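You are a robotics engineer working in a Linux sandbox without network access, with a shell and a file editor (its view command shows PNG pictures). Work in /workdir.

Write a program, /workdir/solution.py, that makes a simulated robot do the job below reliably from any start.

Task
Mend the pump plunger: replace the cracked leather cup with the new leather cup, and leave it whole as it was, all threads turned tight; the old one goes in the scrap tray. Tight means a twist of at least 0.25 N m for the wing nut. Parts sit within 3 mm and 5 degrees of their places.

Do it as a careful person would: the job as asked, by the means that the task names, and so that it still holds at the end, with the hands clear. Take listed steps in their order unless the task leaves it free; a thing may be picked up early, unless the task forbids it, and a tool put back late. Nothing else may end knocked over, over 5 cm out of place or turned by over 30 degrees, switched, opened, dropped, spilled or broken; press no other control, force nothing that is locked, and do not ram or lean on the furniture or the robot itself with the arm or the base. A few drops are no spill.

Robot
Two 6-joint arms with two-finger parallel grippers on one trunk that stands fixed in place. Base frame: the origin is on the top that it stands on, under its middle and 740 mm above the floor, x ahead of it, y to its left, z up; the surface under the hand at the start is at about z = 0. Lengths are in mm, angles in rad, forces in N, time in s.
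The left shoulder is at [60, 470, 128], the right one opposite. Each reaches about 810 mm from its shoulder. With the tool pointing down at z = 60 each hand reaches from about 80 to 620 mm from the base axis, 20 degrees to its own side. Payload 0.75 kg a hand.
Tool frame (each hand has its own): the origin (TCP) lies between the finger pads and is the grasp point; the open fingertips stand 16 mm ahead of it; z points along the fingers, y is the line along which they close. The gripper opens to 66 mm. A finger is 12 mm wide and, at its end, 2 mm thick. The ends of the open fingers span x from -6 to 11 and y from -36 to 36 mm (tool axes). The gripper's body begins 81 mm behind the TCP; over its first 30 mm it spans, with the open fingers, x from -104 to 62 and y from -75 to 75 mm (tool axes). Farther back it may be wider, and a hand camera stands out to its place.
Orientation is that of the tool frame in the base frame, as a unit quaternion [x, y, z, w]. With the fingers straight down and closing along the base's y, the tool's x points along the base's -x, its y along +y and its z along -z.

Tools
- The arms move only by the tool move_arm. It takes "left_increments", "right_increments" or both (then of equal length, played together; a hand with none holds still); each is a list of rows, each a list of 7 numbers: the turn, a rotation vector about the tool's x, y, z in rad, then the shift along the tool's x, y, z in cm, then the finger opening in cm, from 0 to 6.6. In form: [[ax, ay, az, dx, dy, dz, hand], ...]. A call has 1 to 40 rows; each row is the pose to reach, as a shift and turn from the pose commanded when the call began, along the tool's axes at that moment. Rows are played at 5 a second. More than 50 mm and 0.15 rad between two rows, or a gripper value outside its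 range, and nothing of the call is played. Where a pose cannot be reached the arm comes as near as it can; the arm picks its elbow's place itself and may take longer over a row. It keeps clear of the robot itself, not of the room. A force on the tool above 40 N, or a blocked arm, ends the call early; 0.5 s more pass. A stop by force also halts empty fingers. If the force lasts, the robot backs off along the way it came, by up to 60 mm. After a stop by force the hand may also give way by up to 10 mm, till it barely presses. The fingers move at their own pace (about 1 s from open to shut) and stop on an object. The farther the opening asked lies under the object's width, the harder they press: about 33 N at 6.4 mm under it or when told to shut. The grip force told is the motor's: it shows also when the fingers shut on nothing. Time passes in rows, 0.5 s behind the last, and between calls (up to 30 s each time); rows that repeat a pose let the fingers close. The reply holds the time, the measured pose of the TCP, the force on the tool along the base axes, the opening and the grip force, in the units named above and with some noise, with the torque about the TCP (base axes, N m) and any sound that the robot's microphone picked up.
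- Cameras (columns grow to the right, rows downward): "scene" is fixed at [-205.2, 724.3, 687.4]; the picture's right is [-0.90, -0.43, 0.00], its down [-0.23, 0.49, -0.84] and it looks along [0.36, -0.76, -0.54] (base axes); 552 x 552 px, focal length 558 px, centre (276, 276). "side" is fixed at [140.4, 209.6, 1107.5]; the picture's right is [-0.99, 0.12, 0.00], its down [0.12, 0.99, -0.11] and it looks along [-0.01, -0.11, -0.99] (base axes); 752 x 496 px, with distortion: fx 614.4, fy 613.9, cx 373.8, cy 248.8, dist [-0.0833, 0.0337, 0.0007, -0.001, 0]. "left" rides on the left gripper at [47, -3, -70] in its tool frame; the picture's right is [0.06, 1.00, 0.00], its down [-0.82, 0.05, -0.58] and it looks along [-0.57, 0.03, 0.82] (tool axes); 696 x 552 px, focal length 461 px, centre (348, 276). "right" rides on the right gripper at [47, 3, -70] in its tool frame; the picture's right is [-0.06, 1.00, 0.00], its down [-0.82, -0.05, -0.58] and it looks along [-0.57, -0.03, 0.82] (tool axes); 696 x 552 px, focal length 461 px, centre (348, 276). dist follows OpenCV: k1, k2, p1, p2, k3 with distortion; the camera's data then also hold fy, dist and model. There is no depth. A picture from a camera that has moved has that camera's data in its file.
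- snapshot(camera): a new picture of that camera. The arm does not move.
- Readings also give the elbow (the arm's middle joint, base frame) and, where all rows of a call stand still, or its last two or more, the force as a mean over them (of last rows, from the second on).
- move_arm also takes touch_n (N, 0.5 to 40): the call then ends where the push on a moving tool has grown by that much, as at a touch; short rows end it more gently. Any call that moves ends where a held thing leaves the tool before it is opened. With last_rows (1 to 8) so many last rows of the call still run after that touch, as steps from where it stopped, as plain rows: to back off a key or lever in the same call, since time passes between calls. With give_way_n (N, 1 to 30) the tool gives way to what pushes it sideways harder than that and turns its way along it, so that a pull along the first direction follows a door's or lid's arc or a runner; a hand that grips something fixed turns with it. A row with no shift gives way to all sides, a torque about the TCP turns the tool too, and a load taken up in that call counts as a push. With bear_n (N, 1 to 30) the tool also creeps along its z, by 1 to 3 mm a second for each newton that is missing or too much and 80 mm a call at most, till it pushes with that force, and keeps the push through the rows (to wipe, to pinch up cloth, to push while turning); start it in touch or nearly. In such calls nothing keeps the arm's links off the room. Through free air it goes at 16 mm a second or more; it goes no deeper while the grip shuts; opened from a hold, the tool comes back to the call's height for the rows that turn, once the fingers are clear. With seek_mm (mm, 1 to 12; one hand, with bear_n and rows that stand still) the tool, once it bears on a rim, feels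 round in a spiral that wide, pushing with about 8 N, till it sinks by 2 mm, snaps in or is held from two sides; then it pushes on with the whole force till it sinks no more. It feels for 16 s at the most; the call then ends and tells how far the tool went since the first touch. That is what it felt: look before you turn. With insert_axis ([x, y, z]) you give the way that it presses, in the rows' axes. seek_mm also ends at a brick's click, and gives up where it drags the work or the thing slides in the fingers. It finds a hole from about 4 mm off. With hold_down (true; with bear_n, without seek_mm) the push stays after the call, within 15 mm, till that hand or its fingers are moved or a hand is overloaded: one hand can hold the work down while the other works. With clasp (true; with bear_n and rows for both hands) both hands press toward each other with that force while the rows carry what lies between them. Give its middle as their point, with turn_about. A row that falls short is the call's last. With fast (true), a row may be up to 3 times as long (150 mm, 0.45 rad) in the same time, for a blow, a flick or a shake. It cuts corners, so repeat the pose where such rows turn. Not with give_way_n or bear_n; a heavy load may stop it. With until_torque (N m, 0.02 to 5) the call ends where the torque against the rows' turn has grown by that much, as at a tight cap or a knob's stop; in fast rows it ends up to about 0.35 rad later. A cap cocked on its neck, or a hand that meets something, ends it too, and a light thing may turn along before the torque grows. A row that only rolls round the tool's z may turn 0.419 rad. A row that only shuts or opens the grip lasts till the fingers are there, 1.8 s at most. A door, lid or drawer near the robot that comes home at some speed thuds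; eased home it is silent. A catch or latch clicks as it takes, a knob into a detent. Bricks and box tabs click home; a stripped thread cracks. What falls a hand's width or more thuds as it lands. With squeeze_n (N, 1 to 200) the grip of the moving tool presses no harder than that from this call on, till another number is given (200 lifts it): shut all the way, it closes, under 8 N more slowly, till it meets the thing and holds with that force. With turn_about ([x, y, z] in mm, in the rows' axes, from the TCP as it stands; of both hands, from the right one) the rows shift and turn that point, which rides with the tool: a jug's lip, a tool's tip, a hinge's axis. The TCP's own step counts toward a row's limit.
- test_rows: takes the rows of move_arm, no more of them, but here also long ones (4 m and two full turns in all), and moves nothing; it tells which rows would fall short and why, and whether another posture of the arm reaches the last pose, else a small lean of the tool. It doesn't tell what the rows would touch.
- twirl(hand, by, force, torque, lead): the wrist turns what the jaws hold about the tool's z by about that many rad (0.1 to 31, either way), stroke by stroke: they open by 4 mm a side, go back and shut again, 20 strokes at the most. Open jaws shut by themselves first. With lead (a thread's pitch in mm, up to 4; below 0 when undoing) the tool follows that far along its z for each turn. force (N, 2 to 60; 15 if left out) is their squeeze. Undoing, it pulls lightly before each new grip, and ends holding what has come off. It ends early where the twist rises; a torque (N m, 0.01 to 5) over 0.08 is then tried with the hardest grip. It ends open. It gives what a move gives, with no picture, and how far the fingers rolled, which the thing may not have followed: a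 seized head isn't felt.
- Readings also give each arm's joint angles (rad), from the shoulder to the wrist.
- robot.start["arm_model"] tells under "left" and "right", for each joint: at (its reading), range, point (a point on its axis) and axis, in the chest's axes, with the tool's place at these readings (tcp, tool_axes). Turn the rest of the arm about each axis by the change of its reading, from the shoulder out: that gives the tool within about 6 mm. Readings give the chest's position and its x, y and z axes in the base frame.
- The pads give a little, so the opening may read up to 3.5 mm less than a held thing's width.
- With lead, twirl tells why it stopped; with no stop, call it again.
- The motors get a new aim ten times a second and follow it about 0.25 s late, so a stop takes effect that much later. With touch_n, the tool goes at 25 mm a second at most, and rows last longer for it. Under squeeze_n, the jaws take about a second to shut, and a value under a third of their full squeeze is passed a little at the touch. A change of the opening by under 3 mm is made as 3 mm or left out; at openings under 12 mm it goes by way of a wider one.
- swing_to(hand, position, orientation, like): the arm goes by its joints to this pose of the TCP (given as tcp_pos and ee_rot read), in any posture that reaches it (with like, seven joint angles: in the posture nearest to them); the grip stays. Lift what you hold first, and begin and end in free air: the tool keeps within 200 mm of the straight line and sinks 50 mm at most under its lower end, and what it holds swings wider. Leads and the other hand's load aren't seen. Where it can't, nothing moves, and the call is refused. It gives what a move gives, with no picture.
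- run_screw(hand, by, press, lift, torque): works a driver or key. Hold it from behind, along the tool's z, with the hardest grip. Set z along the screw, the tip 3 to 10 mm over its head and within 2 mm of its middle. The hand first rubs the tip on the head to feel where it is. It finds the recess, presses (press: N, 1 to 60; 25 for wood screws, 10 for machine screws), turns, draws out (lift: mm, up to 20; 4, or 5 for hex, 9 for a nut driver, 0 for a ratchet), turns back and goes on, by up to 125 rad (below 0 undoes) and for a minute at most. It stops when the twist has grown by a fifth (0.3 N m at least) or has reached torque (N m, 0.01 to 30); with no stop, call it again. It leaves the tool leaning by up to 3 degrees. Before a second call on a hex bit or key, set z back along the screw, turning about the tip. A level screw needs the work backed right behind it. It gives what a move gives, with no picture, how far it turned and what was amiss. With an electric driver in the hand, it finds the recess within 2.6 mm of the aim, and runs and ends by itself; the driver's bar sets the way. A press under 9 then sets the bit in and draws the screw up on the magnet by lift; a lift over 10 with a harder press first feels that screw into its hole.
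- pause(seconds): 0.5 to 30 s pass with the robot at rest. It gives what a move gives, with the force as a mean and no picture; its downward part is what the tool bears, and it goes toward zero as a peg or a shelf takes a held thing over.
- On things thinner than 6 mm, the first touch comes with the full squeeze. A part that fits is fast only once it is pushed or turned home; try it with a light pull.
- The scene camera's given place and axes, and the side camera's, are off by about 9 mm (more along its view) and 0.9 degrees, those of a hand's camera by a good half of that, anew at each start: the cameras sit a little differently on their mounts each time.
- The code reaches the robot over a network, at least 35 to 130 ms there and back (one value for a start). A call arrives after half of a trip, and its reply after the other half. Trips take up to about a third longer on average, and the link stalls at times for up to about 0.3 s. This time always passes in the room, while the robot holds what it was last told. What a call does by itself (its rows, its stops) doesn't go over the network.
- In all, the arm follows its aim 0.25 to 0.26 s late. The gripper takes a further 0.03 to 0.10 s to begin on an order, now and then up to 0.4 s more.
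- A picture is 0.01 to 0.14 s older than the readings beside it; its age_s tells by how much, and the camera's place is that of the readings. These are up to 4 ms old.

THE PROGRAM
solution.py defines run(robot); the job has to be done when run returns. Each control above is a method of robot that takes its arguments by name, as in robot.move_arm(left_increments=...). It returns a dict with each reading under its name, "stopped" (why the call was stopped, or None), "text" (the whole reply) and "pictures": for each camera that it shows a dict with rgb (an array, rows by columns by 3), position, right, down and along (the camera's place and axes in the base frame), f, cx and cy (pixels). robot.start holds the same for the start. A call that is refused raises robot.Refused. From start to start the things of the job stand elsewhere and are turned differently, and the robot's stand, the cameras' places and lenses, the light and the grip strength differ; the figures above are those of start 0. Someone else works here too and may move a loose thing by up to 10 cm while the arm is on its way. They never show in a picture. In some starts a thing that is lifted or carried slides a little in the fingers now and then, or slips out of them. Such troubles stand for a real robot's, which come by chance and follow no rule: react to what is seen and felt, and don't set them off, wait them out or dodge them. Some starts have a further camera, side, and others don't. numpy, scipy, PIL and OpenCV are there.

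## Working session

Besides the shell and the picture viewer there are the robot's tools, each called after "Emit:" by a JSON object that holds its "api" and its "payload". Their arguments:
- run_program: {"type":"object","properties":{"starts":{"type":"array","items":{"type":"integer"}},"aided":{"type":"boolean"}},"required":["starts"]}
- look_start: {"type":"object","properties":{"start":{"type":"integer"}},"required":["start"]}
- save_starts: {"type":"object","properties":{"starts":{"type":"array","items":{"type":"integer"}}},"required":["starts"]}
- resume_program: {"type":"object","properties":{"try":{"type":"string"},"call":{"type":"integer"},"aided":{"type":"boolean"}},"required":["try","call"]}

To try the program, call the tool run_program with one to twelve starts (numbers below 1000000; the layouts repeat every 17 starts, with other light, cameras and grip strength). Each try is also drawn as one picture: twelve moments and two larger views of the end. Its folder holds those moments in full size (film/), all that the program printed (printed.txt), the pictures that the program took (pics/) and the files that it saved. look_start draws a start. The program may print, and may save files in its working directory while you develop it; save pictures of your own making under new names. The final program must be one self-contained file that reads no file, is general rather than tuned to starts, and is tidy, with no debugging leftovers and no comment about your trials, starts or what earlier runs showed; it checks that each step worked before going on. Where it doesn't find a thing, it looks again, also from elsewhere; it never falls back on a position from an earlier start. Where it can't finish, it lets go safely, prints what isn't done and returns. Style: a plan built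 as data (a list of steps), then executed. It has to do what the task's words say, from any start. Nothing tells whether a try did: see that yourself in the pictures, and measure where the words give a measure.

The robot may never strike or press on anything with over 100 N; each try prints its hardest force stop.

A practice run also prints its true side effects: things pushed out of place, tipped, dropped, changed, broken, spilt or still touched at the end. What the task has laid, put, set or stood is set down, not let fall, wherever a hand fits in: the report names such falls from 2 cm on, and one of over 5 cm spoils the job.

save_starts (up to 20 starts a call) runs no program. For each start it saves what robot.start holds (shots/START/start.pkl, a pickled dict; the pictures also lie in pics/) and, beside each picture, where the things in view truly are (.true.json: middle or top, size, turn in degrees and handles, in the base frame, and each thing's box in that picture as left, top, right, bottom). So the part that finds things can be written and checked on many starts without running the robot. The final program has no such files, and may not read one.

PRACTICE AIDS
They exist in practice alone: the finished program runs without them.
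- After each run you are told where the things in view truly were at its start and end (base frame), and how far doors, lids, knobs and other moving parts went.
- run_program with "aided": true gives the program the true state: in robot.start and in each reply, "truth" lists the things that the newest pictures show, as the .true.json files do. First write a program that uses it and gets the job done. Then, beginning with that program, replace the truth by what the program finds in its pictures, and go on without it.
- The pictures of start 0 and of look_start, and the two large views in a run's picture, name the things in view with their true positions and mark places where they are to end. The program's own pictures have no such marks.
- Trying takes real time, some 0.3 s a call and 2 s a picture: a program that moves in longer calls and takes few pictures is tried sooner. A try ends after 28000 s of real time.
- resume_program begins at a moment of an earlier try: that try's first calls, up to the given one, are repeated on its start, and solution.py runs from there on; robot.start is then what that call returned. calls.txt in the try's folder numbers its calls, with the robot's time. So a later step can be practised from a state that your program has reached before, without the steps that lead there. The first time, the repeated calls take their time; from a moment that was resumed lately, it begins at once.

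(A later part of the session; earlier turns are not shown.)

```bash
cd /workdir && awk '/=== .* fit the new cup/{f=1} /=== .* fit the follower/{f=0} f' runs/024_start2/out.txt | grep -v " park \| able \| cal " | cut -c1-230 | head -30; echo; awk '/=== .* start the wing nut/{f=1} f' runs/024_start2/out.txt | grep -v " park \| able \| cal " | cut -c1-250 | head -70
```

```text
=== #165 fit the new cup t=274.1
#165   route right via [ 217. -214.  325.] to [ 230. -300.  325.] roll 0.00 lean 0.00 gaps 47..47..56 stretch 0.77
#166   route NONE left Pose([105.5 328.9  62. ] yaw 93 lean -0.50)
#166   route left via [165. 316. 328.] to [105. 331.  62.] roll -0.52 lean -0.25 gaps 51..-20..10 stretch 0.33
#167 hover Pose([104.8 331.2  17.1] yaw 78 lean -0.25) rank 1 gap 10
#168-168 spot [new cup, [view], [105.27 333.64  -0.11], 120] -> Fit([105.  335.2   1.2] yaw 0 tilt 0.0 sh 0.83)   TRUE [105.0, 339.0] z0.0 yaw -173.0 tilt 0
#176 move_arm t=292.0 left hand out of reach, approached as far as the arm can: row 1 (row 1: the arm would meet the robot's body; short by 3.0 mm and 0.0 rad)
#168-176 reach_down [L, Pose([104.5 332.8  18.4] yaw 78 lean -0.25)] TROUBLE the left arm fell short of its aim
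PRINT Trying to fit the new cup: the left arm fell short of its aim.
#176-178 recover [] -> None  
#178   route left via [105. 332.  62.] to [107. 331.  62.] roll 0.00 lean -0.50 gaps 7..7..30 stretch 0.33
#179 hover Pose([106.5 330.7  17.3] yaw 108 lean -0.50) rank 0 gap 13
#180-180 spot [new cup, [view], [105.01 335.19   1.17], 120] -> Fit([105.1 335.    1.1] yaw -0 tilt 0.0 sh 0.97)   TRUE [105.0, 339.0] z0.0 yaw -173.0 tilt 0
#180-186 reach_down [L, Pose([106.6 330.5  17.2] yaw 108 lean -0.50)] -> None [106.3 330.9  16.8] roll 0.00 F[ 1. -1.  3.] Mz 0.03 op 65.5 
#186-187 grip [L, new cup, None] -> None [106.3 331.3  16.7] roll 0.00 F[-0. -3.  6.] Mz 0.07 op 53.1 
#187-188 lift [L, new cup, Fit([105.1 335.    1.1] yaw -0 tilt 0.0 sh 0.97)] -> None [105.9 331.5  62.6] roll 0.01 F[-0. -1. -4.] Mz 0.05 op 52.7 Fit([-4.   0.  15.6] yaw 0 tilt 151.5 sh 1.00)
#188-188 parking [[L], [156.98  95.37 185.  ]] -> [ 50. 240.   0.]  
#188   route left via [ 76. 286. 130.] to [ 46. 241.  62.] roll -1.82 lean -0.50 gaps 32..32..42 stretch 0.44
#189 hover Pose([ 46.2 241.2  15.7] yaw -17 lean -0.50) rank 0 gap 33
#190-190 sight_hold [view] -> None [ 46.4 243.8  62.3] roll -1.82 F[-2. -1.  2.] Mz 0.12 op 52.7 Fit([-4.5  0.2 15.5] yaw -0 tilt 149.7 sh 0.84) TRUE [52.0, 245.0] z45.0 yaw 61.0 tilt 1
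#194   route left via [ 46. 237.  62.] to [ 50. 240.  62.] roll 0.00 lean 0.00 gaps 37..35..48 stretch 0.44
#196-196 spot [new cup, [view], [ 50. 240.   0.], 40] -> Fit([ 49.6 237.1  -0.1] yaw 0 tilt 0.0 sh 0.82)   TRUE [51.0, 241.0] z0.0 yaw 60.0 tilt 0
#188-196 set_down [L, [ 50. 240.   0.]] -> view [ 49.5 239.8  63.1] roll 0.01 F[-0. -4. -0.] Mz 0.00 op 66.1 
#196   route left via [ 50. 238.  63.] to [ 50. 237.  62.] roll 0.00 lean 0.00 gaps 29..28..28 stretch 0.44
#197 hover Pose([ 49.6 237.1  18.4] yaw 87 lean 0.00) rank 0 gap 31
#198-198 spot [new cup, [view], [ 49.6  237.14  -0.09], 120] -> Fit([ 49.8 237.4   0. ] yaw -0 tilt 0.0 sh 0.82)   TRUE [51.0, 241.0] z0.0 yaw 60.0 tilt 0
#198-200 reach_down [L, Pose([ 49.8 237.4  18.5] yaw 87 lean 0.00)] -> None [ 50.  237.8  18.5] roll 0.00 F[-0. -0.  3.] Mz -0.01 op 66.1 
#200-201 grip [L, new cup, None] -> None [ 49.8 238.   17.8] roll 0.00 F[-0. -1.  7.] Mz 0.04 op 54.9 
#201-202 lift [L, new cup, Fit([ 49.8 237.4   0. ] yaw -0 tilt 0.0 sh 0.82)] -> None [ 50.  239.2  62.8] roll 0.00 F[ 1. -0. -5.] Mz 0.01 op 54.4 Fit([-0.6  0.  17.8] yaw 0 tilt 179.9 sh 1.00)
#202   route left via [106. 156. 325.] to [163.  72. 212.] roll 0.00 lean 0.00 gaps 58..11..11 stretch 0.82

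=== #261 start the wing nut on its thread t=419.9
#261   route left via [158. 167. 220.] to [161. 229.  62.] roll 0.52 lean 0.00 gaps 16..16..19 stretch 0.48
#262 hover Pose([160.7 229.3  18.7] yaw 142 lean 0.00) rank 0 gap 33
#263-263 spot [wing nut, [view], [160.72 229.26   0.24], 120] -> Fit([160.6 229.3   0.1] yaw 165 tilt 0.0 sh 0.70)   TRUE [162.0, 234.0] z0.0 yaw 166.0 tilt 0
#263-273 reach_down [L, Pose([160.6 229.3  18.6] yaw 142 lean 0.00)] -> None [160.5 229.3  18.5] roll 0.52 F[-2.  4.  1.] Mz 0.01 op 65.7 
#273-274 grip [L, wing nut, None] -> None [161.1 227.9  17.9] roll 0.52 F[-3.  4. -0.] Mz 0.02 op 21.2 
#274-275 lift [L, wing nut, Fit([160.6 229.3   0.1] yaw 165 tilt 0.0 sh 0.70)] -> None [160.3 228.5  61.9] roll 0.52 F[ 0.  1. -5.] Mz -0.03 op 21.2 Fit([ 1.2  0.  17.8] yaw -22 tilt 179.9 sh 1.00)
#275   route left via [249. 177. 220.] to [180. 101. 212.] roll 1.51 lean 0.00 gaps 32..11..11 stretch 0.79
#276 move_arm t=439.1 stopped in row 5 (left hand): the held thing left the tool; the commanded pose is now the measured one
#275-276 put_on_stud [L, 1.57, 3.50] TROUBLE the wing nut left the fingers
PRINT Trying to start the wing nut on its thread: the wing nut left the fingers.
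#276-277 recover [] -> None  
#277   route left via [149. 234. 325.] to [140. 240. 325.] roll 2.50 lean 0.00 gaps 54..49..49 stretch 0.77
#279   route left via [139. 241. 328.] to [140. 240. 325.] roll 1.25 lean 0.00 gaps 46..46..49 stretch 0.77
#281   route left via [140. 240. 325.] to [140. 240. 325.] roll 0.00 lean 0.00 gaps 49..49..49 stretch 0.77
#283   route left via [213. 273. 325.] to [140. 240. 325.] roll -1.25 lean 0.00 gaps 48..48..49 stretch 0.77
#285   route left via [141. 239. 325.] to [140. 240. 325.] roll -2.50 lean 0.00 gaps 51..49..49 stretch 0.77
#277-287 scan [[158.98 228.96   0.  ]] -> [view, view, view, view]  
#287-287 spot [wing nut, [view, view, view, view], [158.98 228.96   0.  ], 250] -> Fit([155.3 222.7  -0.1] yaw 148 tilt 0.0 sh 0.70)   TRUE [158.0, 228.0] z0.0 yaw 149.0 tilt 0
#287   route left via [147. 231. 326.] to [155. 223.  62.] roll 1.04 lean 0.00 gaps 48..15..15 stretch 0.49
#288 hover Pose([155.3 222.7  18.4] yaw 170 lean 0.00) rank 0 gap 15
#289-289 spot [wing nut, [view], [155.27 222.74  -0.11], 120] -> Fit([156.1 223.4   0.8] yaw 148 tilt 0.0 sh 0.93)   TRUE [158.0, 228.0] z0.0 yaw 149.0 tilt 0
#289-293 reach_down [L, Pose([156.1 223.4  19.3] yaw 171 lean 0.00)] -> None [156.1 223.6  18. ] roll 1.04 F[ 0. -0.  3.] Mz 0.03 op 65.5 
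#293-294 grip [L, wing nut, None] -> None [155.5 224.   17.1] roll 1.04 F[ 2. -2.  6.] Mz 0.01 op 21.2 
#295 move_arm t=479.9 stopped in row 7 (left hand): the held thing left the tool; the commanded pose is now the measured one
#294-295 lift [L, wing nut, Fit([156.1 223.4   0.8] yaw 148 tilt 0.0 sh 0.93)] TROUBLE the wing nut left the fingers
PRINT Trying to start the wing nut on its thread: the wing nut left the fingers.
#295-296 recover [] -> None  
#296   route left via [148. 232. 325.] to [140. 240. 325.] roll 2.50 lean 0.00 gaps 16..16..49 stretch 0.77
#298   route left via [140. 241. 325.] to [140. 240. 325.] roll 1.25 lean 0.00 gaps 48..48..49 stretch 0.77
#300   route left via [140. 238. 325.] to [140. 240. 325.] roll 0.00 lean 0.00 gaps 52..49..49 stretch 0.77
#302   route left via [139. 241. 326.] to [140. 240. 325.] roll -1.25 lean 0.00 gaps 47..47..49 stretch 0.77
#304   route left via [140. 239. 325.] to [140. 240. 325.] roll -2.50 lean 0.00 gaps 50..49..49 stretch 0.77
#296-306 scan [[156.77 223.79   0.  ]] -> [view, view, view, view]  
#306-306 spot [wing nut, [view, view, view, view], [156.77 223.79   0.  ], 250] -> Fit([172.4 241.   13.6] yaw 132 tilt 100.4 sh 0.61)   TRUE [184.0, 257.0] z-8.0 yaw 130.0 tilt 125
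#306   route left via [165. 249. 325.] to [190. 258.  62.] roll 1.79 lean -0.55 gaps 48..23..23 stretch 0.47
#308 hover Pose([190.3 258.3  13.8] yaw -136 lean -0.55) rank 0 gap 67
#309-309 spot [wing nut, [view], [172.43 240.97  13.57], 120] -> Fit([175.6 245.3  16.4] yaw 130 tilt 123.6 sh 0.73)   TRUE [184.0, 257.0] z-8.0 yaw 130.0 tilt 125
#318 move_arm t=521.3 stopped in row 1 (left hand): the force on the tool passed its limit at 54 N (the readings are from after the stop); the commanded pose is now the measured one
#309-318 reach_down [L, Pose([194.1 260.4  12.4] yaw -141 lean -0.55)] TROUBLE the left arm met something (stopped in row 1 (left hand): the force on the tool passed its limit at 54 N (the readings are from after the stop); the commanded pose is now 
PRINT Trying to start the wing nut on its thread: the left arm met something (stopped in row 1 (left hand): the force on the tool passed its limit at 54 N (the readings are from after the stop); the commanded pose is now the measured one).
#318-319 recover [] -> None  
#319   route left via [194. 261.  62.] to [194. 260.  62.] roll 1.69 lean -0.55 gaps 23..23..23 stretch 0.47
#320 hover Pose([194.1 260.4  12.4] yaw -141 lean -0.55) rank 0 gap 71
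#321-321 spot [wing nut, [view], [175.63 245.3   16.37], 120] -> None   TRUE [184.0, 257.0] z-8.0 yaw 130.0 tilt 125
#321   route left via [196. 176. 325.] to [140. 240. 325.] roll 2.50 lean 0.00 gaps 73..49..49 stretch 0.77
#323   route left via [140. 240. 325.] to [140. 240. 325.] roll 1.25 lean 0.00 gaps 49..49..49 stretch 0.77
#325   route left via [140. 241. 325.] to [140. 240. 325.] roll 0.00 lean 0.00 gaps 48..48..49 stretch 0.77
#327   route left via [214. 271. 325.] to [140. 240. 325.] roll -1.25 lean 0.00 gaps 51..49..49 stretch 0.77
#329   route left via [140. 240. 325.] to [140. 240. 325.] roll -2.50 lean 0.00 gaps 49..49..49 stretch 0.77
#321-331 scan [[156.77 223.79   0.  ]] -> [view, view, view, view]  
#331-331 spot [wing nut, [view, view, view, view], [156.77 223.79   0.  ], 250] -> Fit([224.  124.1  -0.1] yaw 87 tilt 0.0 sh 0.51)   TRUE [184.0, 257.0] z-8.0 yaw 130.0 tilt 125
#331   route left via [183. 186. 327.] to [227. 130.  62.] roll -0.91 lean 0.50 gaps 48..-2..-2 stretch 0.66
#332 hover Pose([227.1 130.5  20.4] yaw 64 lean 0.50) rank 0 gap -9
#333-333 spot [wing nut, [view], [223.96 124.1   -0.1 ], 120] -> None   TRUE [184.0, 257.0] z-8.0 yaw 130.0 tilt 125
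#333   route left via [185. 186. 325.] to [140. 240. 325.] roll -2.50 lean 0.00 gaps -0..-0..49 stretch 0.77
#335   route left via [139. 240. 325.] to [140. 240. 325.] roll -1.25 lean 0.00 gaps 47..47..49 stretch 0.77
#337   route left via [140. 240. 325.] to [140. 240. 325.] roll 0.00 lean 0.00 gaps 49..49..49 stretch 0.77
#339   route left via [139. 240. 326.] to [140. 240. 325.] roll 1.25 lean 0.00 gaps 48..48..49 stretch 0.77
#341   route left via [140. 240. 325.] to [140. 240. 325.] roll 2.50 lean 0.00 gaps 49..49..49 stretch 0.77
#333-343 scan [[156.77 223.79   0.  ]] -> [view, view, view, view]  
#343-343 spot [wing nut, [view, view, view, view], [156.77 223.79   0.  ], 250] -> None   TRUE [184.0, 257.0] z-8.0 yaw 130.0 tilt 125
#343-343 spot [wing nut, [view, view, view, view], [200.   0.   0.], 750] -> Fit([-110.1 -419.9    0.2] yaw 168 tilt 0.0 sh 0.67)   TRUE [184.0, 257.0] z-8.0 yaw 130.0 tilt 125
PRINT Trying to start the wing nut on its thread: the wing nut now lies better for the other arm.
#343-343 recover [] -> None  
#343   route left via [185. 271. 325.] to [230. 300. 325.] roll 0.00 lean 0.00 gaps 48..45..56 stretch 0.77
#344   route NONE right Pose([-114.  -417.2   62. ] yaw 326 lean -0.50)
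#344   route NONE right Pose([-116.  -415.9   62. ] yaw 146 lean 0.50)
#344   route right via [   2. -198.  329.] to [-113. -418.   62.] roll 2.83 lean 0.25 gaps 55..-8..-8 stretch 0.37
#346 move_arm t=592.0 right hand out of reach, approached as far as the arm can: row 13 (row 13: the arm would meet the robot's body; short by 22.0 mm and 0.0 rad)
```

```bash
cd /workdir && wc -l src/*.py && cat src/a_head.py src/b_shapes.py
```

```text
  103 src/a_head.py
  104 src/b_shapes.py
  267 src/c_view.py
  377 src/d_arm.py
  166 src/e_space.py
  616 src/f_job.py
 1633 total
"""Mend the pump plunger: swap the cracked leather cup for the new one.

Lengths are in mm, angles in rad, and places in the base frame. A thing's place is the
middle of its underside as it stands upright.
"""
import re
from collections import namedtuple
from functools import cached_property
from itertools import chain

import cv2
import numpy as np
from scipy import ndimage
from scipy.spatial.transform import Rotation

DEG = np.pi / 180
UP = np.array([0.0, 0.0, 1.0])


class Trouble(Exception):
    """A step did not work."""


# ---------------------------------------------------------------- geometry

def turn(vector):
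    return cv2.Rodrigues(np.array(vector, float))[0]


def turn_of(R):
    return Rotation.from_matrix(R).as_rotvec()


def wrap(angle, period=2 * np.pi):
    return (angle + period / 2) % period - period / 2


def heading(angle):
    return np.array([np.cos(angle), np.sin(angle), 0.0])


def bearing(vector):
    return np.arctan2(vector[1], vector[0])


def apart(a, b):
    """Distance in the plan view."""
    return np.hypot(a[0] - b[0], a[1] - b[1])


def at_height(point, z):
    return np.array([point[0], point[1], z], float)


def square_grid(centre, reach, cell):
    span = np.arange(-reach, reach + cell, cell)
    return np.dstack(np.meshgrid(centre[0] + span, centre[1] + span, indexing="ij"))


def robust_fit(residuals, start, sigma, centre=None, scale=1.0, rounds=4):
    """Gauss-Newton with Cauchy weights and a normal prior of spread sigma."""
    x = np.array(start, float)
    sigma = np.asarray(sigma, float)
    centre = x.copy() if centre is None else centre
    for _ in range(rounds):
        r, weight = residuals(x)
        J = np.column_stack([(residuals(x + step * 1e-4)[0] - r) * 1e4 for step in np.diag(sigma)])
        w = weight / (1 + (r / scale) ** 2)
        step = np.linalg.solve(J.T @ (J * w[:, None]) + np.eye(len(x)),
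                               J.T @ (w * r) + (x - centre) / sigma)
        x -= step * sigma
    return x


class Pose(namedtuple("Pose", "yaw p lean", defaults=[0.0])):
    """A hand's pose: the bearing of its camera side, its TCP, and how far it leans to that side."""

    def raised(self, by):
        return self._replace(p=self.p + UP * by)

    def at_height(self, z):
        return self._replace(p=at_height(self.p, z))


class Fit(namedtuple("Fit", "R p share")):
    """A thing's pose, and the share of its outline that a picture bears out."""

    @property
    def yaw(self):
        return bearing(self.R[:, 0])

    @property
    def tilt(self):
        return np.arccos(min(abs(self.R[2, 2]), 1.0))

    @property
    def fallen(self):
        return self.tilt > 45 * DEG


def upright(p, yaw=0.0, share=0.0):
    return Fit(turn(UP * yaw), np.array(p, float), share)


# ---------------------------------------------------------------- shapes
# A shape is a list of convex solids (points, colour), lowest first. The colour names the
# picture signal that rises into the solid; a "rim" is any edge, and None only hides others.

def rounded_box(x, y, z, radius):
    bounds = np.array([x, y, z], float)
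    ways = [heading(a * DEG) * np.cos(b * DEG) + UP * np.sin(b * DEG)
            for b in (0, 30, 60) for a in (0, 30, 60, 90)] + [UP]
    corner = np.diff(bounds).ravel() / 2 - radius + radius * np.array(ways)
    signs = [(a, b, c) for a in (-1, 1) for b in (-1, 1) for c in (-1, 1)]
    return np.concatenate([bounds.mean(1) + corner * sign for sign in signs])


def lathe(*profile):
    """Rings of (radius, z)."""
    ring = np.array([heading(a) for a in np.arange(0, 360, 5) * DEG])
    return np.concatenate([ring * radius + UP * z for radius, z in profile])


def wing(side):
    outline = [(8, 1), (18.7, 6.3), (26.9, 17.2), (26.9, 21.5), (21.1, 26.5), (17.5, 23.8), (8, 14.5)]
    return np.array([(side * r, y, z) for r, z in outline for y in (-2.25, 2.25)], float)


def placed(shape, R, p):
    return [(points @ R.T + p, colour) for points, colour in shape]


def fingers(opening):
    """Both fingers in the tool frame, as the hand camera sees their outline."""
    corners = np.array([(16.5, 20.3, -26.2), (8.3, 0.27, 16.5), (-1.5, -0.21, 15.3), (-22.7, 5.87, -41.3)])
    return [(corners + [0, opening / 2, 0]) * [1, side, 1] for side in (-1, 1)]


NUT, COLLAR, PLATE, OLD_CUP, NEW_CUP, TRAY = (
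    "wing nut", "collar", "follower plate", "cracked cup", "new cup", "scrap tray")

# A part: its shape, the colour, radius and height of the patch by which it is spotted, its
# radius and height, the heights of its bore's mouth and of its seat on the rod, the force
# to grip it with, the openings that then tell of a proper hold, and the ways it can lie
# on its side, as a tilt and a turn about its own axis in degrees.
Kind = namedtuple("Kind", "shape colour patch bulk mouth seat squeeze width sides")
CUP = lathe((29.1, 0), (29.1, 12), (28.3, 15), (25, 18))
KINDS = {
    NUT: Kind([(lathe((11.9, 0), (10, 15.2)), "dark"), (wing(1), "dark"), (wing(-1), "dark")],
              "dark", (11, 10), (27, 27), 0, 150.0, 200, (18.5, 24.5), [(100, -17), (100, 17)]),
    COLLAR: Kind([(lathe((12.8, 0.5), (12.8, 11)), "rim"), (lathe((6.5, 12)), "rim")],
                 "steel", (13, 11), (13, 12), 0, 138.0, 25, (21, 27), [(90, 0)]),
    PLATE: Kind([(lathe((23.9, 1.5), (23.9, 8), (22.7, 10)), "brass"),
                 (lathe((12, 16)), "rim"), (lathe((6.5, 16)), "rim")],
                "brass", (24, 9), (24, 16), 0, 122.0, 25, (41, 49), []),
    OLD_CUP: Kind([(CUP, "worn"), (lathe((6.4, 18)), "rim")],
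                  "worn", (29, 13), (29, 18), 15, 104.0, 12, (48, 60), []),
    NEW_CUP: Kind([(CUP, "orange"), (lathe((6.4, 18)), "rim")],
                  "orange", (29, 13), (29, 18), 15, 104.0, 12, (48, 60), []),
}
WING_TIPS = 19.4      # their height on the nut
WING_SPAN = (47, 57)
STUD_TOP = 163.9
THREAD_TOP = 160.4
PITCH = 1.75
TRAY_FLOOR = 4.0

# The vise in its own frame: the plunger rod at the origin, x toward the handle.
VISE = [(rounded_box((-75.8, 86.1), (-50.9, 50.9), (0, 10.9), 4.8), "blue"),
        (rounded_box((-60.5, 75.6), (-28.4, 28.4), (5, 42), 5.6), "blue"),
        (rounded_box((13.9, 40.6), (-40.3, 40.3), (41, 73.7), 4.7), "blue"),
        (rounded_box((-40.3, -13.9), (-40.3, 40.3), (41, 73.7), 4.7), "blue"),
        (rounded_box((-14, 14), (-42, 42), (50, 75), 1), None),
        (rounded_box((75, 110), (-8, 8), (20, 38), 1), None),
        (rounded_box((92, 108), (-62, 62), (24, 34), 1), None)]


def vise_shape(stack):
    """The vise with these parts on the rod. Loose ones have play, so then the stud counts instead."""
    parts = [solid for name in stack if name != NUT
             for solid in placed(KINDS[name].shape[:1], np.eye(3), UP * KINDS[name].seat)]
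    if NUT in stack:
        return VISE + parts + [(lathe((13, 138), (13, 176)), None)]
    below = [(points, None) for points, _ in parts] or [(lathe((23.4, 109), (23.4, 115.2)), "brass")]
    return VISE + below + [(lathe((6.5, 120), (6.5, THREAD_TOP)), None), (lathe((5.0, STUD_TOP)), "rim")]


def lowest(shape, R):
    """How far the shape reaches below its origin when it is turned so."""
    return -min((points @ R[2]).min() for points, _ in shape)


def lies(name, place, side=None):
    """Poses of a part at rest over a place, upright or on this side, and turned all ways."""
    kind = KINDS[name]
    if side is None:
        return [upright(place, yaw) for yaw in np.arange(0, 180 if name == NUT else 1, 15) * DEG]
    tipped = turn([side[0] * DEG, 0, 0]) @ turn(UP * side[1] * DEG)
    turns = [turn(UP * yaw) @ tipped for yaw in np.arange(0, 360, 15) * DEG]
    return [Fit(R, at_height(place - R[:, 2] * kind.patch[1], place[2] + lowest(kind.shape, R)), 0.0) for R in turns]


def squeezed(name, opening):
    """A part's shape between the fingers, where leather gives way."""
    (body, colour), *rest = KINDS[name].shape
    return [(body * [1, min((opening + 1) / 58, 1) if body is CUP else 1, 1], colour), *rest]
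```

```bash
cd /workdir && cat src/c_view.py
```

```text
# ---------------------------------------------------------------- pictures

class Lens:
    def __init__(self, picture):
        self.focus = np.array([picture["f"], picture.get("fy") or picture["f"]], float)
        self.centre = np.array([picture["cx"], picture["cy"]], float) - 0.5
        self.dist = picture.get("dist")

    def bend(self, xy):
        if self.dist is None:
            return xy
        k1, k2, p1, p2, k3 = self.dist
        x, y = xy[..., 0], xy[..., 1]
        rr = np.minimum(x * x + y * y, 1.0)
        gain = 1 + rr * (k1 + rr * (k2 + rr * k3))
        return np.stack([x * gain + 2 * p1 * x * y + p2 * (rr + 2 * x * x),
                         y * gain + 2 * p2 * x * y + p1 * (rr + 2 * y * y)], -1)

    def project(self, pose, points):
        local = (points - pose[1]) @ pose[0]
        return self.centre + self.focus * self.bend(local[..., :2] / np.maximum(local[..., 2:], 5))


class Edges:
    """Outline points of a model, each with the edge pixel found for it."""

    def __init__(self, points, pixels, normals, solid, sought):
        self.points, self.pixels, self.normals = points, pixels, normals
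        self.solid, self.sought = solid, sought
        self.weights = np.full(len(points), 60 / max(len(points), 15))

    def gaps(self, lens, pose, points=None):
        points = self.points if points is None else points
        return ((lens.project(pose, points) - self.pixels) * self.normals).sum(1)


def peaks(score, grid, near, reach, spacing, least):
    """Up to three (score, place) maxima within reach of a place."""
    score = score * (np.linalg.norm(grid - near[:2], axis=2) < reach)
    found = []
    while len(found) < 3 and score.max() > least:
        around = np.linalg.norm(grid - grid[np.unravel_index(score.argmax(), score.shape)], axis=2) < spacing
        found.append((score.max(), np.r_[grid[around & (score > 0.93 * score.max())].mean(0), 0]))
        score = score * ~around
    return found


class View:
    """A picture and the best known pose of its camera."""

    def __init__(self, picture):
        self.rgb = np.asarray(picture["rgb"])
        self.lens = Lens(picture)
        axes = np.column_stack([picture["right"], picture["down"], picture["along"]])
        self.pose = Rotation.from_matrix(axes).as_matrix(), np.array(picture["position"], float)
        self.size = np.array(self.rgb.shape[1::-1])
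        self.hidden = np.zeros(self.rgb.shape[:2], np.uint8)

    def project(self, points):
        return self.lens.project(self.pose, np.asarray(points, float))

    def sample(self, image, pixels, outside=0.0):
        return ndimage.map_coordinates(image, [pixels[..., 1], pixels[..., 0]], order=1, cval=outside)

    def hide(self, polygon):
        """Leave this part of the picture, and a little more, out of all fits."""
        corners = [np.round(polygon).astype(np.int32)]
        cv2.fillPoly(self.hidden, corners, 1)
        cv2.polylines(self.hidden, corners, True, 1, 9)

    def hide_balls(self, balls):
        for centre, radius in zip(balls[:, :3], balls[:, 3]):
            if (centre - self.pose[1]) @ self.pose[0][:, 2] > 2 * radius:
                cv2.circle(self.hidden, self.project(centre).astype(int).tolist(), int(radius * self.scale(centre)), 1, -1)

    def shows(self, pixels, border=4):
        inside = ((pixels > border) & (pixels < self.size - 1 - border)).all(-1)
        spots = np.where(inside[..., None], pixels, 0).astype(int)
        return inside & (self.hidden[spots[..., 1], spots[..., 0]] == 0)

    @cached_property
    def signals(self):
        """Images that rise steeply into things of each colour."""
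        r, g, b = cv2.split(self.rgb.astype(np.float32))
        total = r + g + b + 30
        maps = {"blue": 4 * np.clip((b - r) / total, -0.2, 0.05), "brass": (r + g - 2 * b) / 200,
                "dark": -np.log(total), "worn": np.log(b + 10) / 2 - np.log(r + 10),
                "orange": 6 * (r - g) / total, "rim": (g + b) / 240,
                "finger": (np.min([r, g, b], 0) - 2 * np.max([r, g, b], 0)) / 150}
        return {name: cv2.GaussianBlur(m, (0, 0), 0.7) for name, m in maps.items()}

    @cached_property
    def colours(self):
        """Masks of each colour, judged against the wood of the table under this light."""
        r, g, b = cv2.split(cv2.GaussianBlur(self.rgb.astype(np.float32), (0, 0), 1) + 4)
        red, yellow, light = np.log(r / g), np.log(g / b), np.log(r + g + b)
        warm = (red > 0.05) & (red < 0.38) & (yellow > 0.19) & (yellow < 0.55) & (light > 5)
        wood = [np.median(m[warm]) for m in (red, yellow, light)] if warm.sum() > 2000 else (0.2, 0.32, 5.7)
        red, yellow, light = red - wood[0], yellow - wood[1], light - wood[2]
        masks = {"wood": (abs(red) < 0.07) & (abs(yellow) < 0.12) & (light > -0.8),
                 "orange": (abs(red - 0.29) < 0.12) & (abs(yellow - 0.17) < 0.15),
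                 "red": (red > 0.25) & (yellow < 0.02),
                 "blue": (red + yellow < -0.88) & (red < -0.35),
                 "brass": (yellow > 0.2) & (abs(red) < 0.17),
                 "dark": (light < -0.4) & (red < -0.12),
                 "worn": (light < -0.1) & (abs(red + 0.07) < 0.12) & (abs(yellow + 0.27) < 0.13),
                 "steel": (light > 0.15) & (yellow < -0.17)}
        masks["ground"] = masks["wood"] | masks["red"]
        return {name: mask.astype(np.float32) for name, mask in masks.items()}

    def share(self, colour, grid, z, inner, outer):
        """For each point of a square grid, the seen share of a ring round it that has this colour."""
        cell = grid[1, 0, 0] - grid[0, 0, 0]
        pixels = self.project(np.dstack([grid, np.full(grid.shape[:2], z)]))
        seen = self.shows(pixels, 0).astype(np.float32)
        span = np.arange(-(outer // cell), outer // cell + 1) * cell
        radii = np.hypot(*np.meshgrid(span, span))
        ring = ((radii >= inner) & (radii <= outer)).astype(np.float32)
        have, seen = (cv2.filter2D(m, -1, ring / ring.sum(), borderType=cv2.BORDER_CONSTANT)
                      for m in (self.sample(self.colours[colour], pixels) * seen, seen))
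        return have / np.maximum(seen, 0.6)

    def outline(self, shape, gap=5.0):
        """Visible points of each solid's outline: (solid, points, pixels, normals)."""
        hulls = []
        for points, _ in shape:
            pixels = self.project(points)
            order = cv2.convexHull(pixels.astype(np.float32), returnPoints=False).ravel()
            corners = pixels[order]
            sides = np.roll(corners, -1, 0) - corners
            lengths = np.maximum(np.linalg.norm(sides, axis=1), 1e-9)
            hulls.append((order, corners, sides, lengths, sides[:, ::-1] * [1, -1] / lengths[:, None]))
        for i, ((points, colour), (order, corners, sides, lengths, normals)) in enumerate(zip(shape, hulls)):
            if colour is None or not 10 < lengths.sum() < 6000:
                continue
            ends = np.r_[0, np.cumsum(lengths)]
            along = np.linspace(0, ends[-1], max(30, int(ends[-1] / gap)), endpoint=False)
            k = np.searchsorted(ends, along, "right") - 1
            part = ((along - ends[k]) / lengths[k])[:, None]
            a, b = points[order[k]], points[np.roll(order, -1)[k]]
            depth_a, depth_b = [(end - self.pose[1]) @ self.pose[0][:, 2:] for end in (a, b)]
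            spots = a + (b - a) * part * depth_a / (part * depth_a + (1 - part) * depth_b)
            pixels = self.project(spots)
            seen = self.shows(pixels)
            for j, (_, others, _, _, outward) in enumerate(hulls):
                if j > i or (j < i and shape[j][1] == colour != "rim"):
                    seen &= (pixels @ outward.T - (others * outward).sum(1)).max(1) > 3
            yield i, spots[seen], pixels[seen], normals[k][seen]

    def nearest_edge(self, colour, pixels, normals, reach):
        """Where the colour's signal falls most steeply along each normal."""
        steps = np.arange(-reach - 1, reach + 1.01, 0.5)
        line = np.clip(pixels[:, None] + normals[:, None] * steps[:, None], 0, self.size - 1)
        values = self.sample(self.signals[colour], line)
        fall, steps = values[:, :-2] - values[:, 2:], steps[1:-1]
        fall = abs(fall) if colour == "rim" else fall
        best = np.clip(np.argmax(fall * np.exp(-0.5 * (steps / reach) ** 2), 1), 1, len(steps) - 2)
        a, b, c = (fall[np.arange(len(best)), best + k] for k in (-1, 0, 1))
        shift = steps[best] + 0.5 * np.clip(0.5 * (a - c) / np.minimum(a - 2 * b + c, -1e-6), -1, 1)
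        return pixels + normals * shift[:, None], b > 0.04

    def edges(self, shape, reach):
        found, sought = [(np.zeros((0, 3)), np.zeros((0, 2)), np.zeros((0, 2)), np.zeros(0, int))], 0
        for i, points, pixels, normals in self.outline(shape):
            sought += len(points)
            if len(points):
                pixels, good = self.nearest_edge(shape[i][1], pixels, normals, reach)
                found.append((points[good], pixels[good], normals[good], np.full(good.sum(), i)))
        return Edges(*map(np.concatenate, zip(*found)), sought)

    def contrast(self, shape, width):
        """A quick measure of how well the shape's outline parts its colour from the rest."""
        total = 0.0
        for i, _, pixels, normals in self.outline(shape, 8.0):
            inside, outside = (self.sample(self.signals[shape[i][1]], np.clip(pixels + w * normals, 0, self.size - 1))
                               for w in (-width, width))
            total += np.clip(abs(inside - outside) if shape[i][1] == "rim" else inside - outside, -0.4, 0.4).sum()
        return total

    def scale(self, point):
        """Pixels to a millimetre at this point."""
        return self.lens.focus[0] / max((point - self.pose[1]) @ self.pose[0][:, 2], 40)

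    def align(self, shape, guess, sigma, reach):
        """Lay the shape on the picture from this pose on; sigma bounds the shift and the turn."""
        def pose(x):
            return turn(x[3:]) @ guess.R, guess.p + x[:3]

        def gaps(x):
            R, p = pose(x)
            return edges.gaps(self.lens, self.pose, points @ R.T + p), edges.weights

        x = np.zeros(6)
        for reach in np.geomspace(max(reach, 4), 3, 4):
            edges = self.edges(placed(shape, *pose(x)), reach)
            if len(edges.points) < 12:
                return guess._replace(share=0.0)
            points = (edges.points - pose(x)[1]) @ pose(x)[0]
            x = robust_fit(gaps, x, np.maximum(sigma, 1e-4), np.zeros(6), max(reach / 4, 0.6), 3)
        tolerance = max(1.2, 0.4 * self.scale(guess.p))
        return Fit(*pose(x), np.sum(abs(gaps(x)[0]) < tolerance) / max(edges.sought, 30))

    def match(self, shape, guesses, sigma, slack, keep=3):
        """The best fit from the most promising of these guesses, each good to slack mm."""
        reach = min(slack * self.scale(guesses[0].p), 30)
        if len(guesses) > keep:
            guesses = sorted(guesses, key=lambda g: -self.contrast(placed(shape, g.R, g.p), max(reach / 2, 2)))
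        return max((self.align(shape, guess, sigma, reach) for guess in guesses[:keep]), key=lambda fit: fit.share)

    def spot_vise(self, near, reach):
        """(score, place) where brass stands over blue."""
        grid = square_grid(near, reach + 70, 5)
        score = self.share("blue", grid, 40, 0, 65) * self.share("brass", grid, 128, 0, 24)
        return peaks(score, grid, near, reach, 100, 0.02)

    def find_vise(self, stack, near, yaws, tilt):
        """The fit of the vise near a place, for a camera whose tilt is known this well."""
        places = [place for _, place in self.spot_vise(near, 110)] or [near]
        guesses = [upright(places[0] + [x, y, 0], yaw) for yaw in yaws for x in (-7, 7) for y in (-7, 7)]
        return self.match(vise_shape(stack), guesses, [20, 20, 12, tilt, tilt, 0.15], 14, 6)

    def handle_share(self, fit):
        """How much steel shows where the vise at this pose has its handle."""
        bar = np.mgrid[88:112:2, -60:61:2, 29:30].reshape(3, -1).T
        return self.sample(self.colours["steel"], self.project(bar @ fit.R.T + fit.p)).mean()

    def anchor(self, seen, true):
        """Move the camera so that what was seen at one pose stands at its true one."""
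        R = true.R @ seen.R.T
        self.pose = R @ self.pose[0], true.p + R @ (self.pose[1] - seen.p)

    def find(self, name, near, reach):
        """The fits of this part within reach of a place, and on that level."""
        kind, level = KINDS[name], near[2]
        radius, height = kind.patch
        grid = square_grid(near, reach + radius + 30, radius / 6)
        score = (self.share(kind.colour, grid, level + height, 0, radius)
                 * self.share("ground", grid, level, 1.25 * radius + 6, 1.25 * radius + 20))
        fits = []
        for _, place in peaks(score, grid, near, reach, 2 * radius, 0.15):
            for side in (None, *kind.sides):
                sigma = [6, 6, 1, 0.1, 0.1, 0.2] if side else [6, 6, 1, 0, 0, 0.2 * (name == NUT)]
                fit = self.match(kind.shape, lies(name, at_height(place, level), side), sigma, radius / 4 + 1)
                fits.append(fit._replace(share=fit.share - 0.1 * bool(side)))
        return [fit for fit in fits if fit.share > 0.5]

    def tray_votes(self, grid):
        """1 where the picture is red over a tray's whole height, -1 where it shows the table."""
        red, wood = ([self.sample(self.colours[colour], self.project(np.dstack([grid, np.full(grid.shape[:2], z)])))
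                      for z in (3, 25)] for colour in ("red", "wood"))
        return np.minimum(*red) - np.maximum(*wood)


def find_tray(views, near, reach):
    """The fit of the red rectangle that these pictures agree on; of equal ones, the nearest."""
    grid = square_grid(near, reach + 100, 4)
    votes = np.clip(sum(view.tray_votes(grid) for view in views), -1, 1).astype(np.float32)
    distance = np.linalg.norm(grid - near[:2], axis=2)
    fits = []
    for yaw in np.arange(0, np.pi, 7.5 * DEG):
        kernel = (abs(square_grid((0, 0), 96, 4) @ turn(UP * yaw)[:2, :2]) < (72, 57)).all(2).astype(np.float32)
        score = cv2.filter2D(votes, -1, kernel / kernel.sum(), borderType=cv2.BORDER_CONSTANT)
        score = np.where(distance < reach, score - 1e-4 * distance, -1)
        fits.append(upright(np.r_[grid[np.unravel_index(score.argmax(), score.shape)], 0], yaw, score.max()))
    return max(fits, key=lambda fit: fit.share)
```

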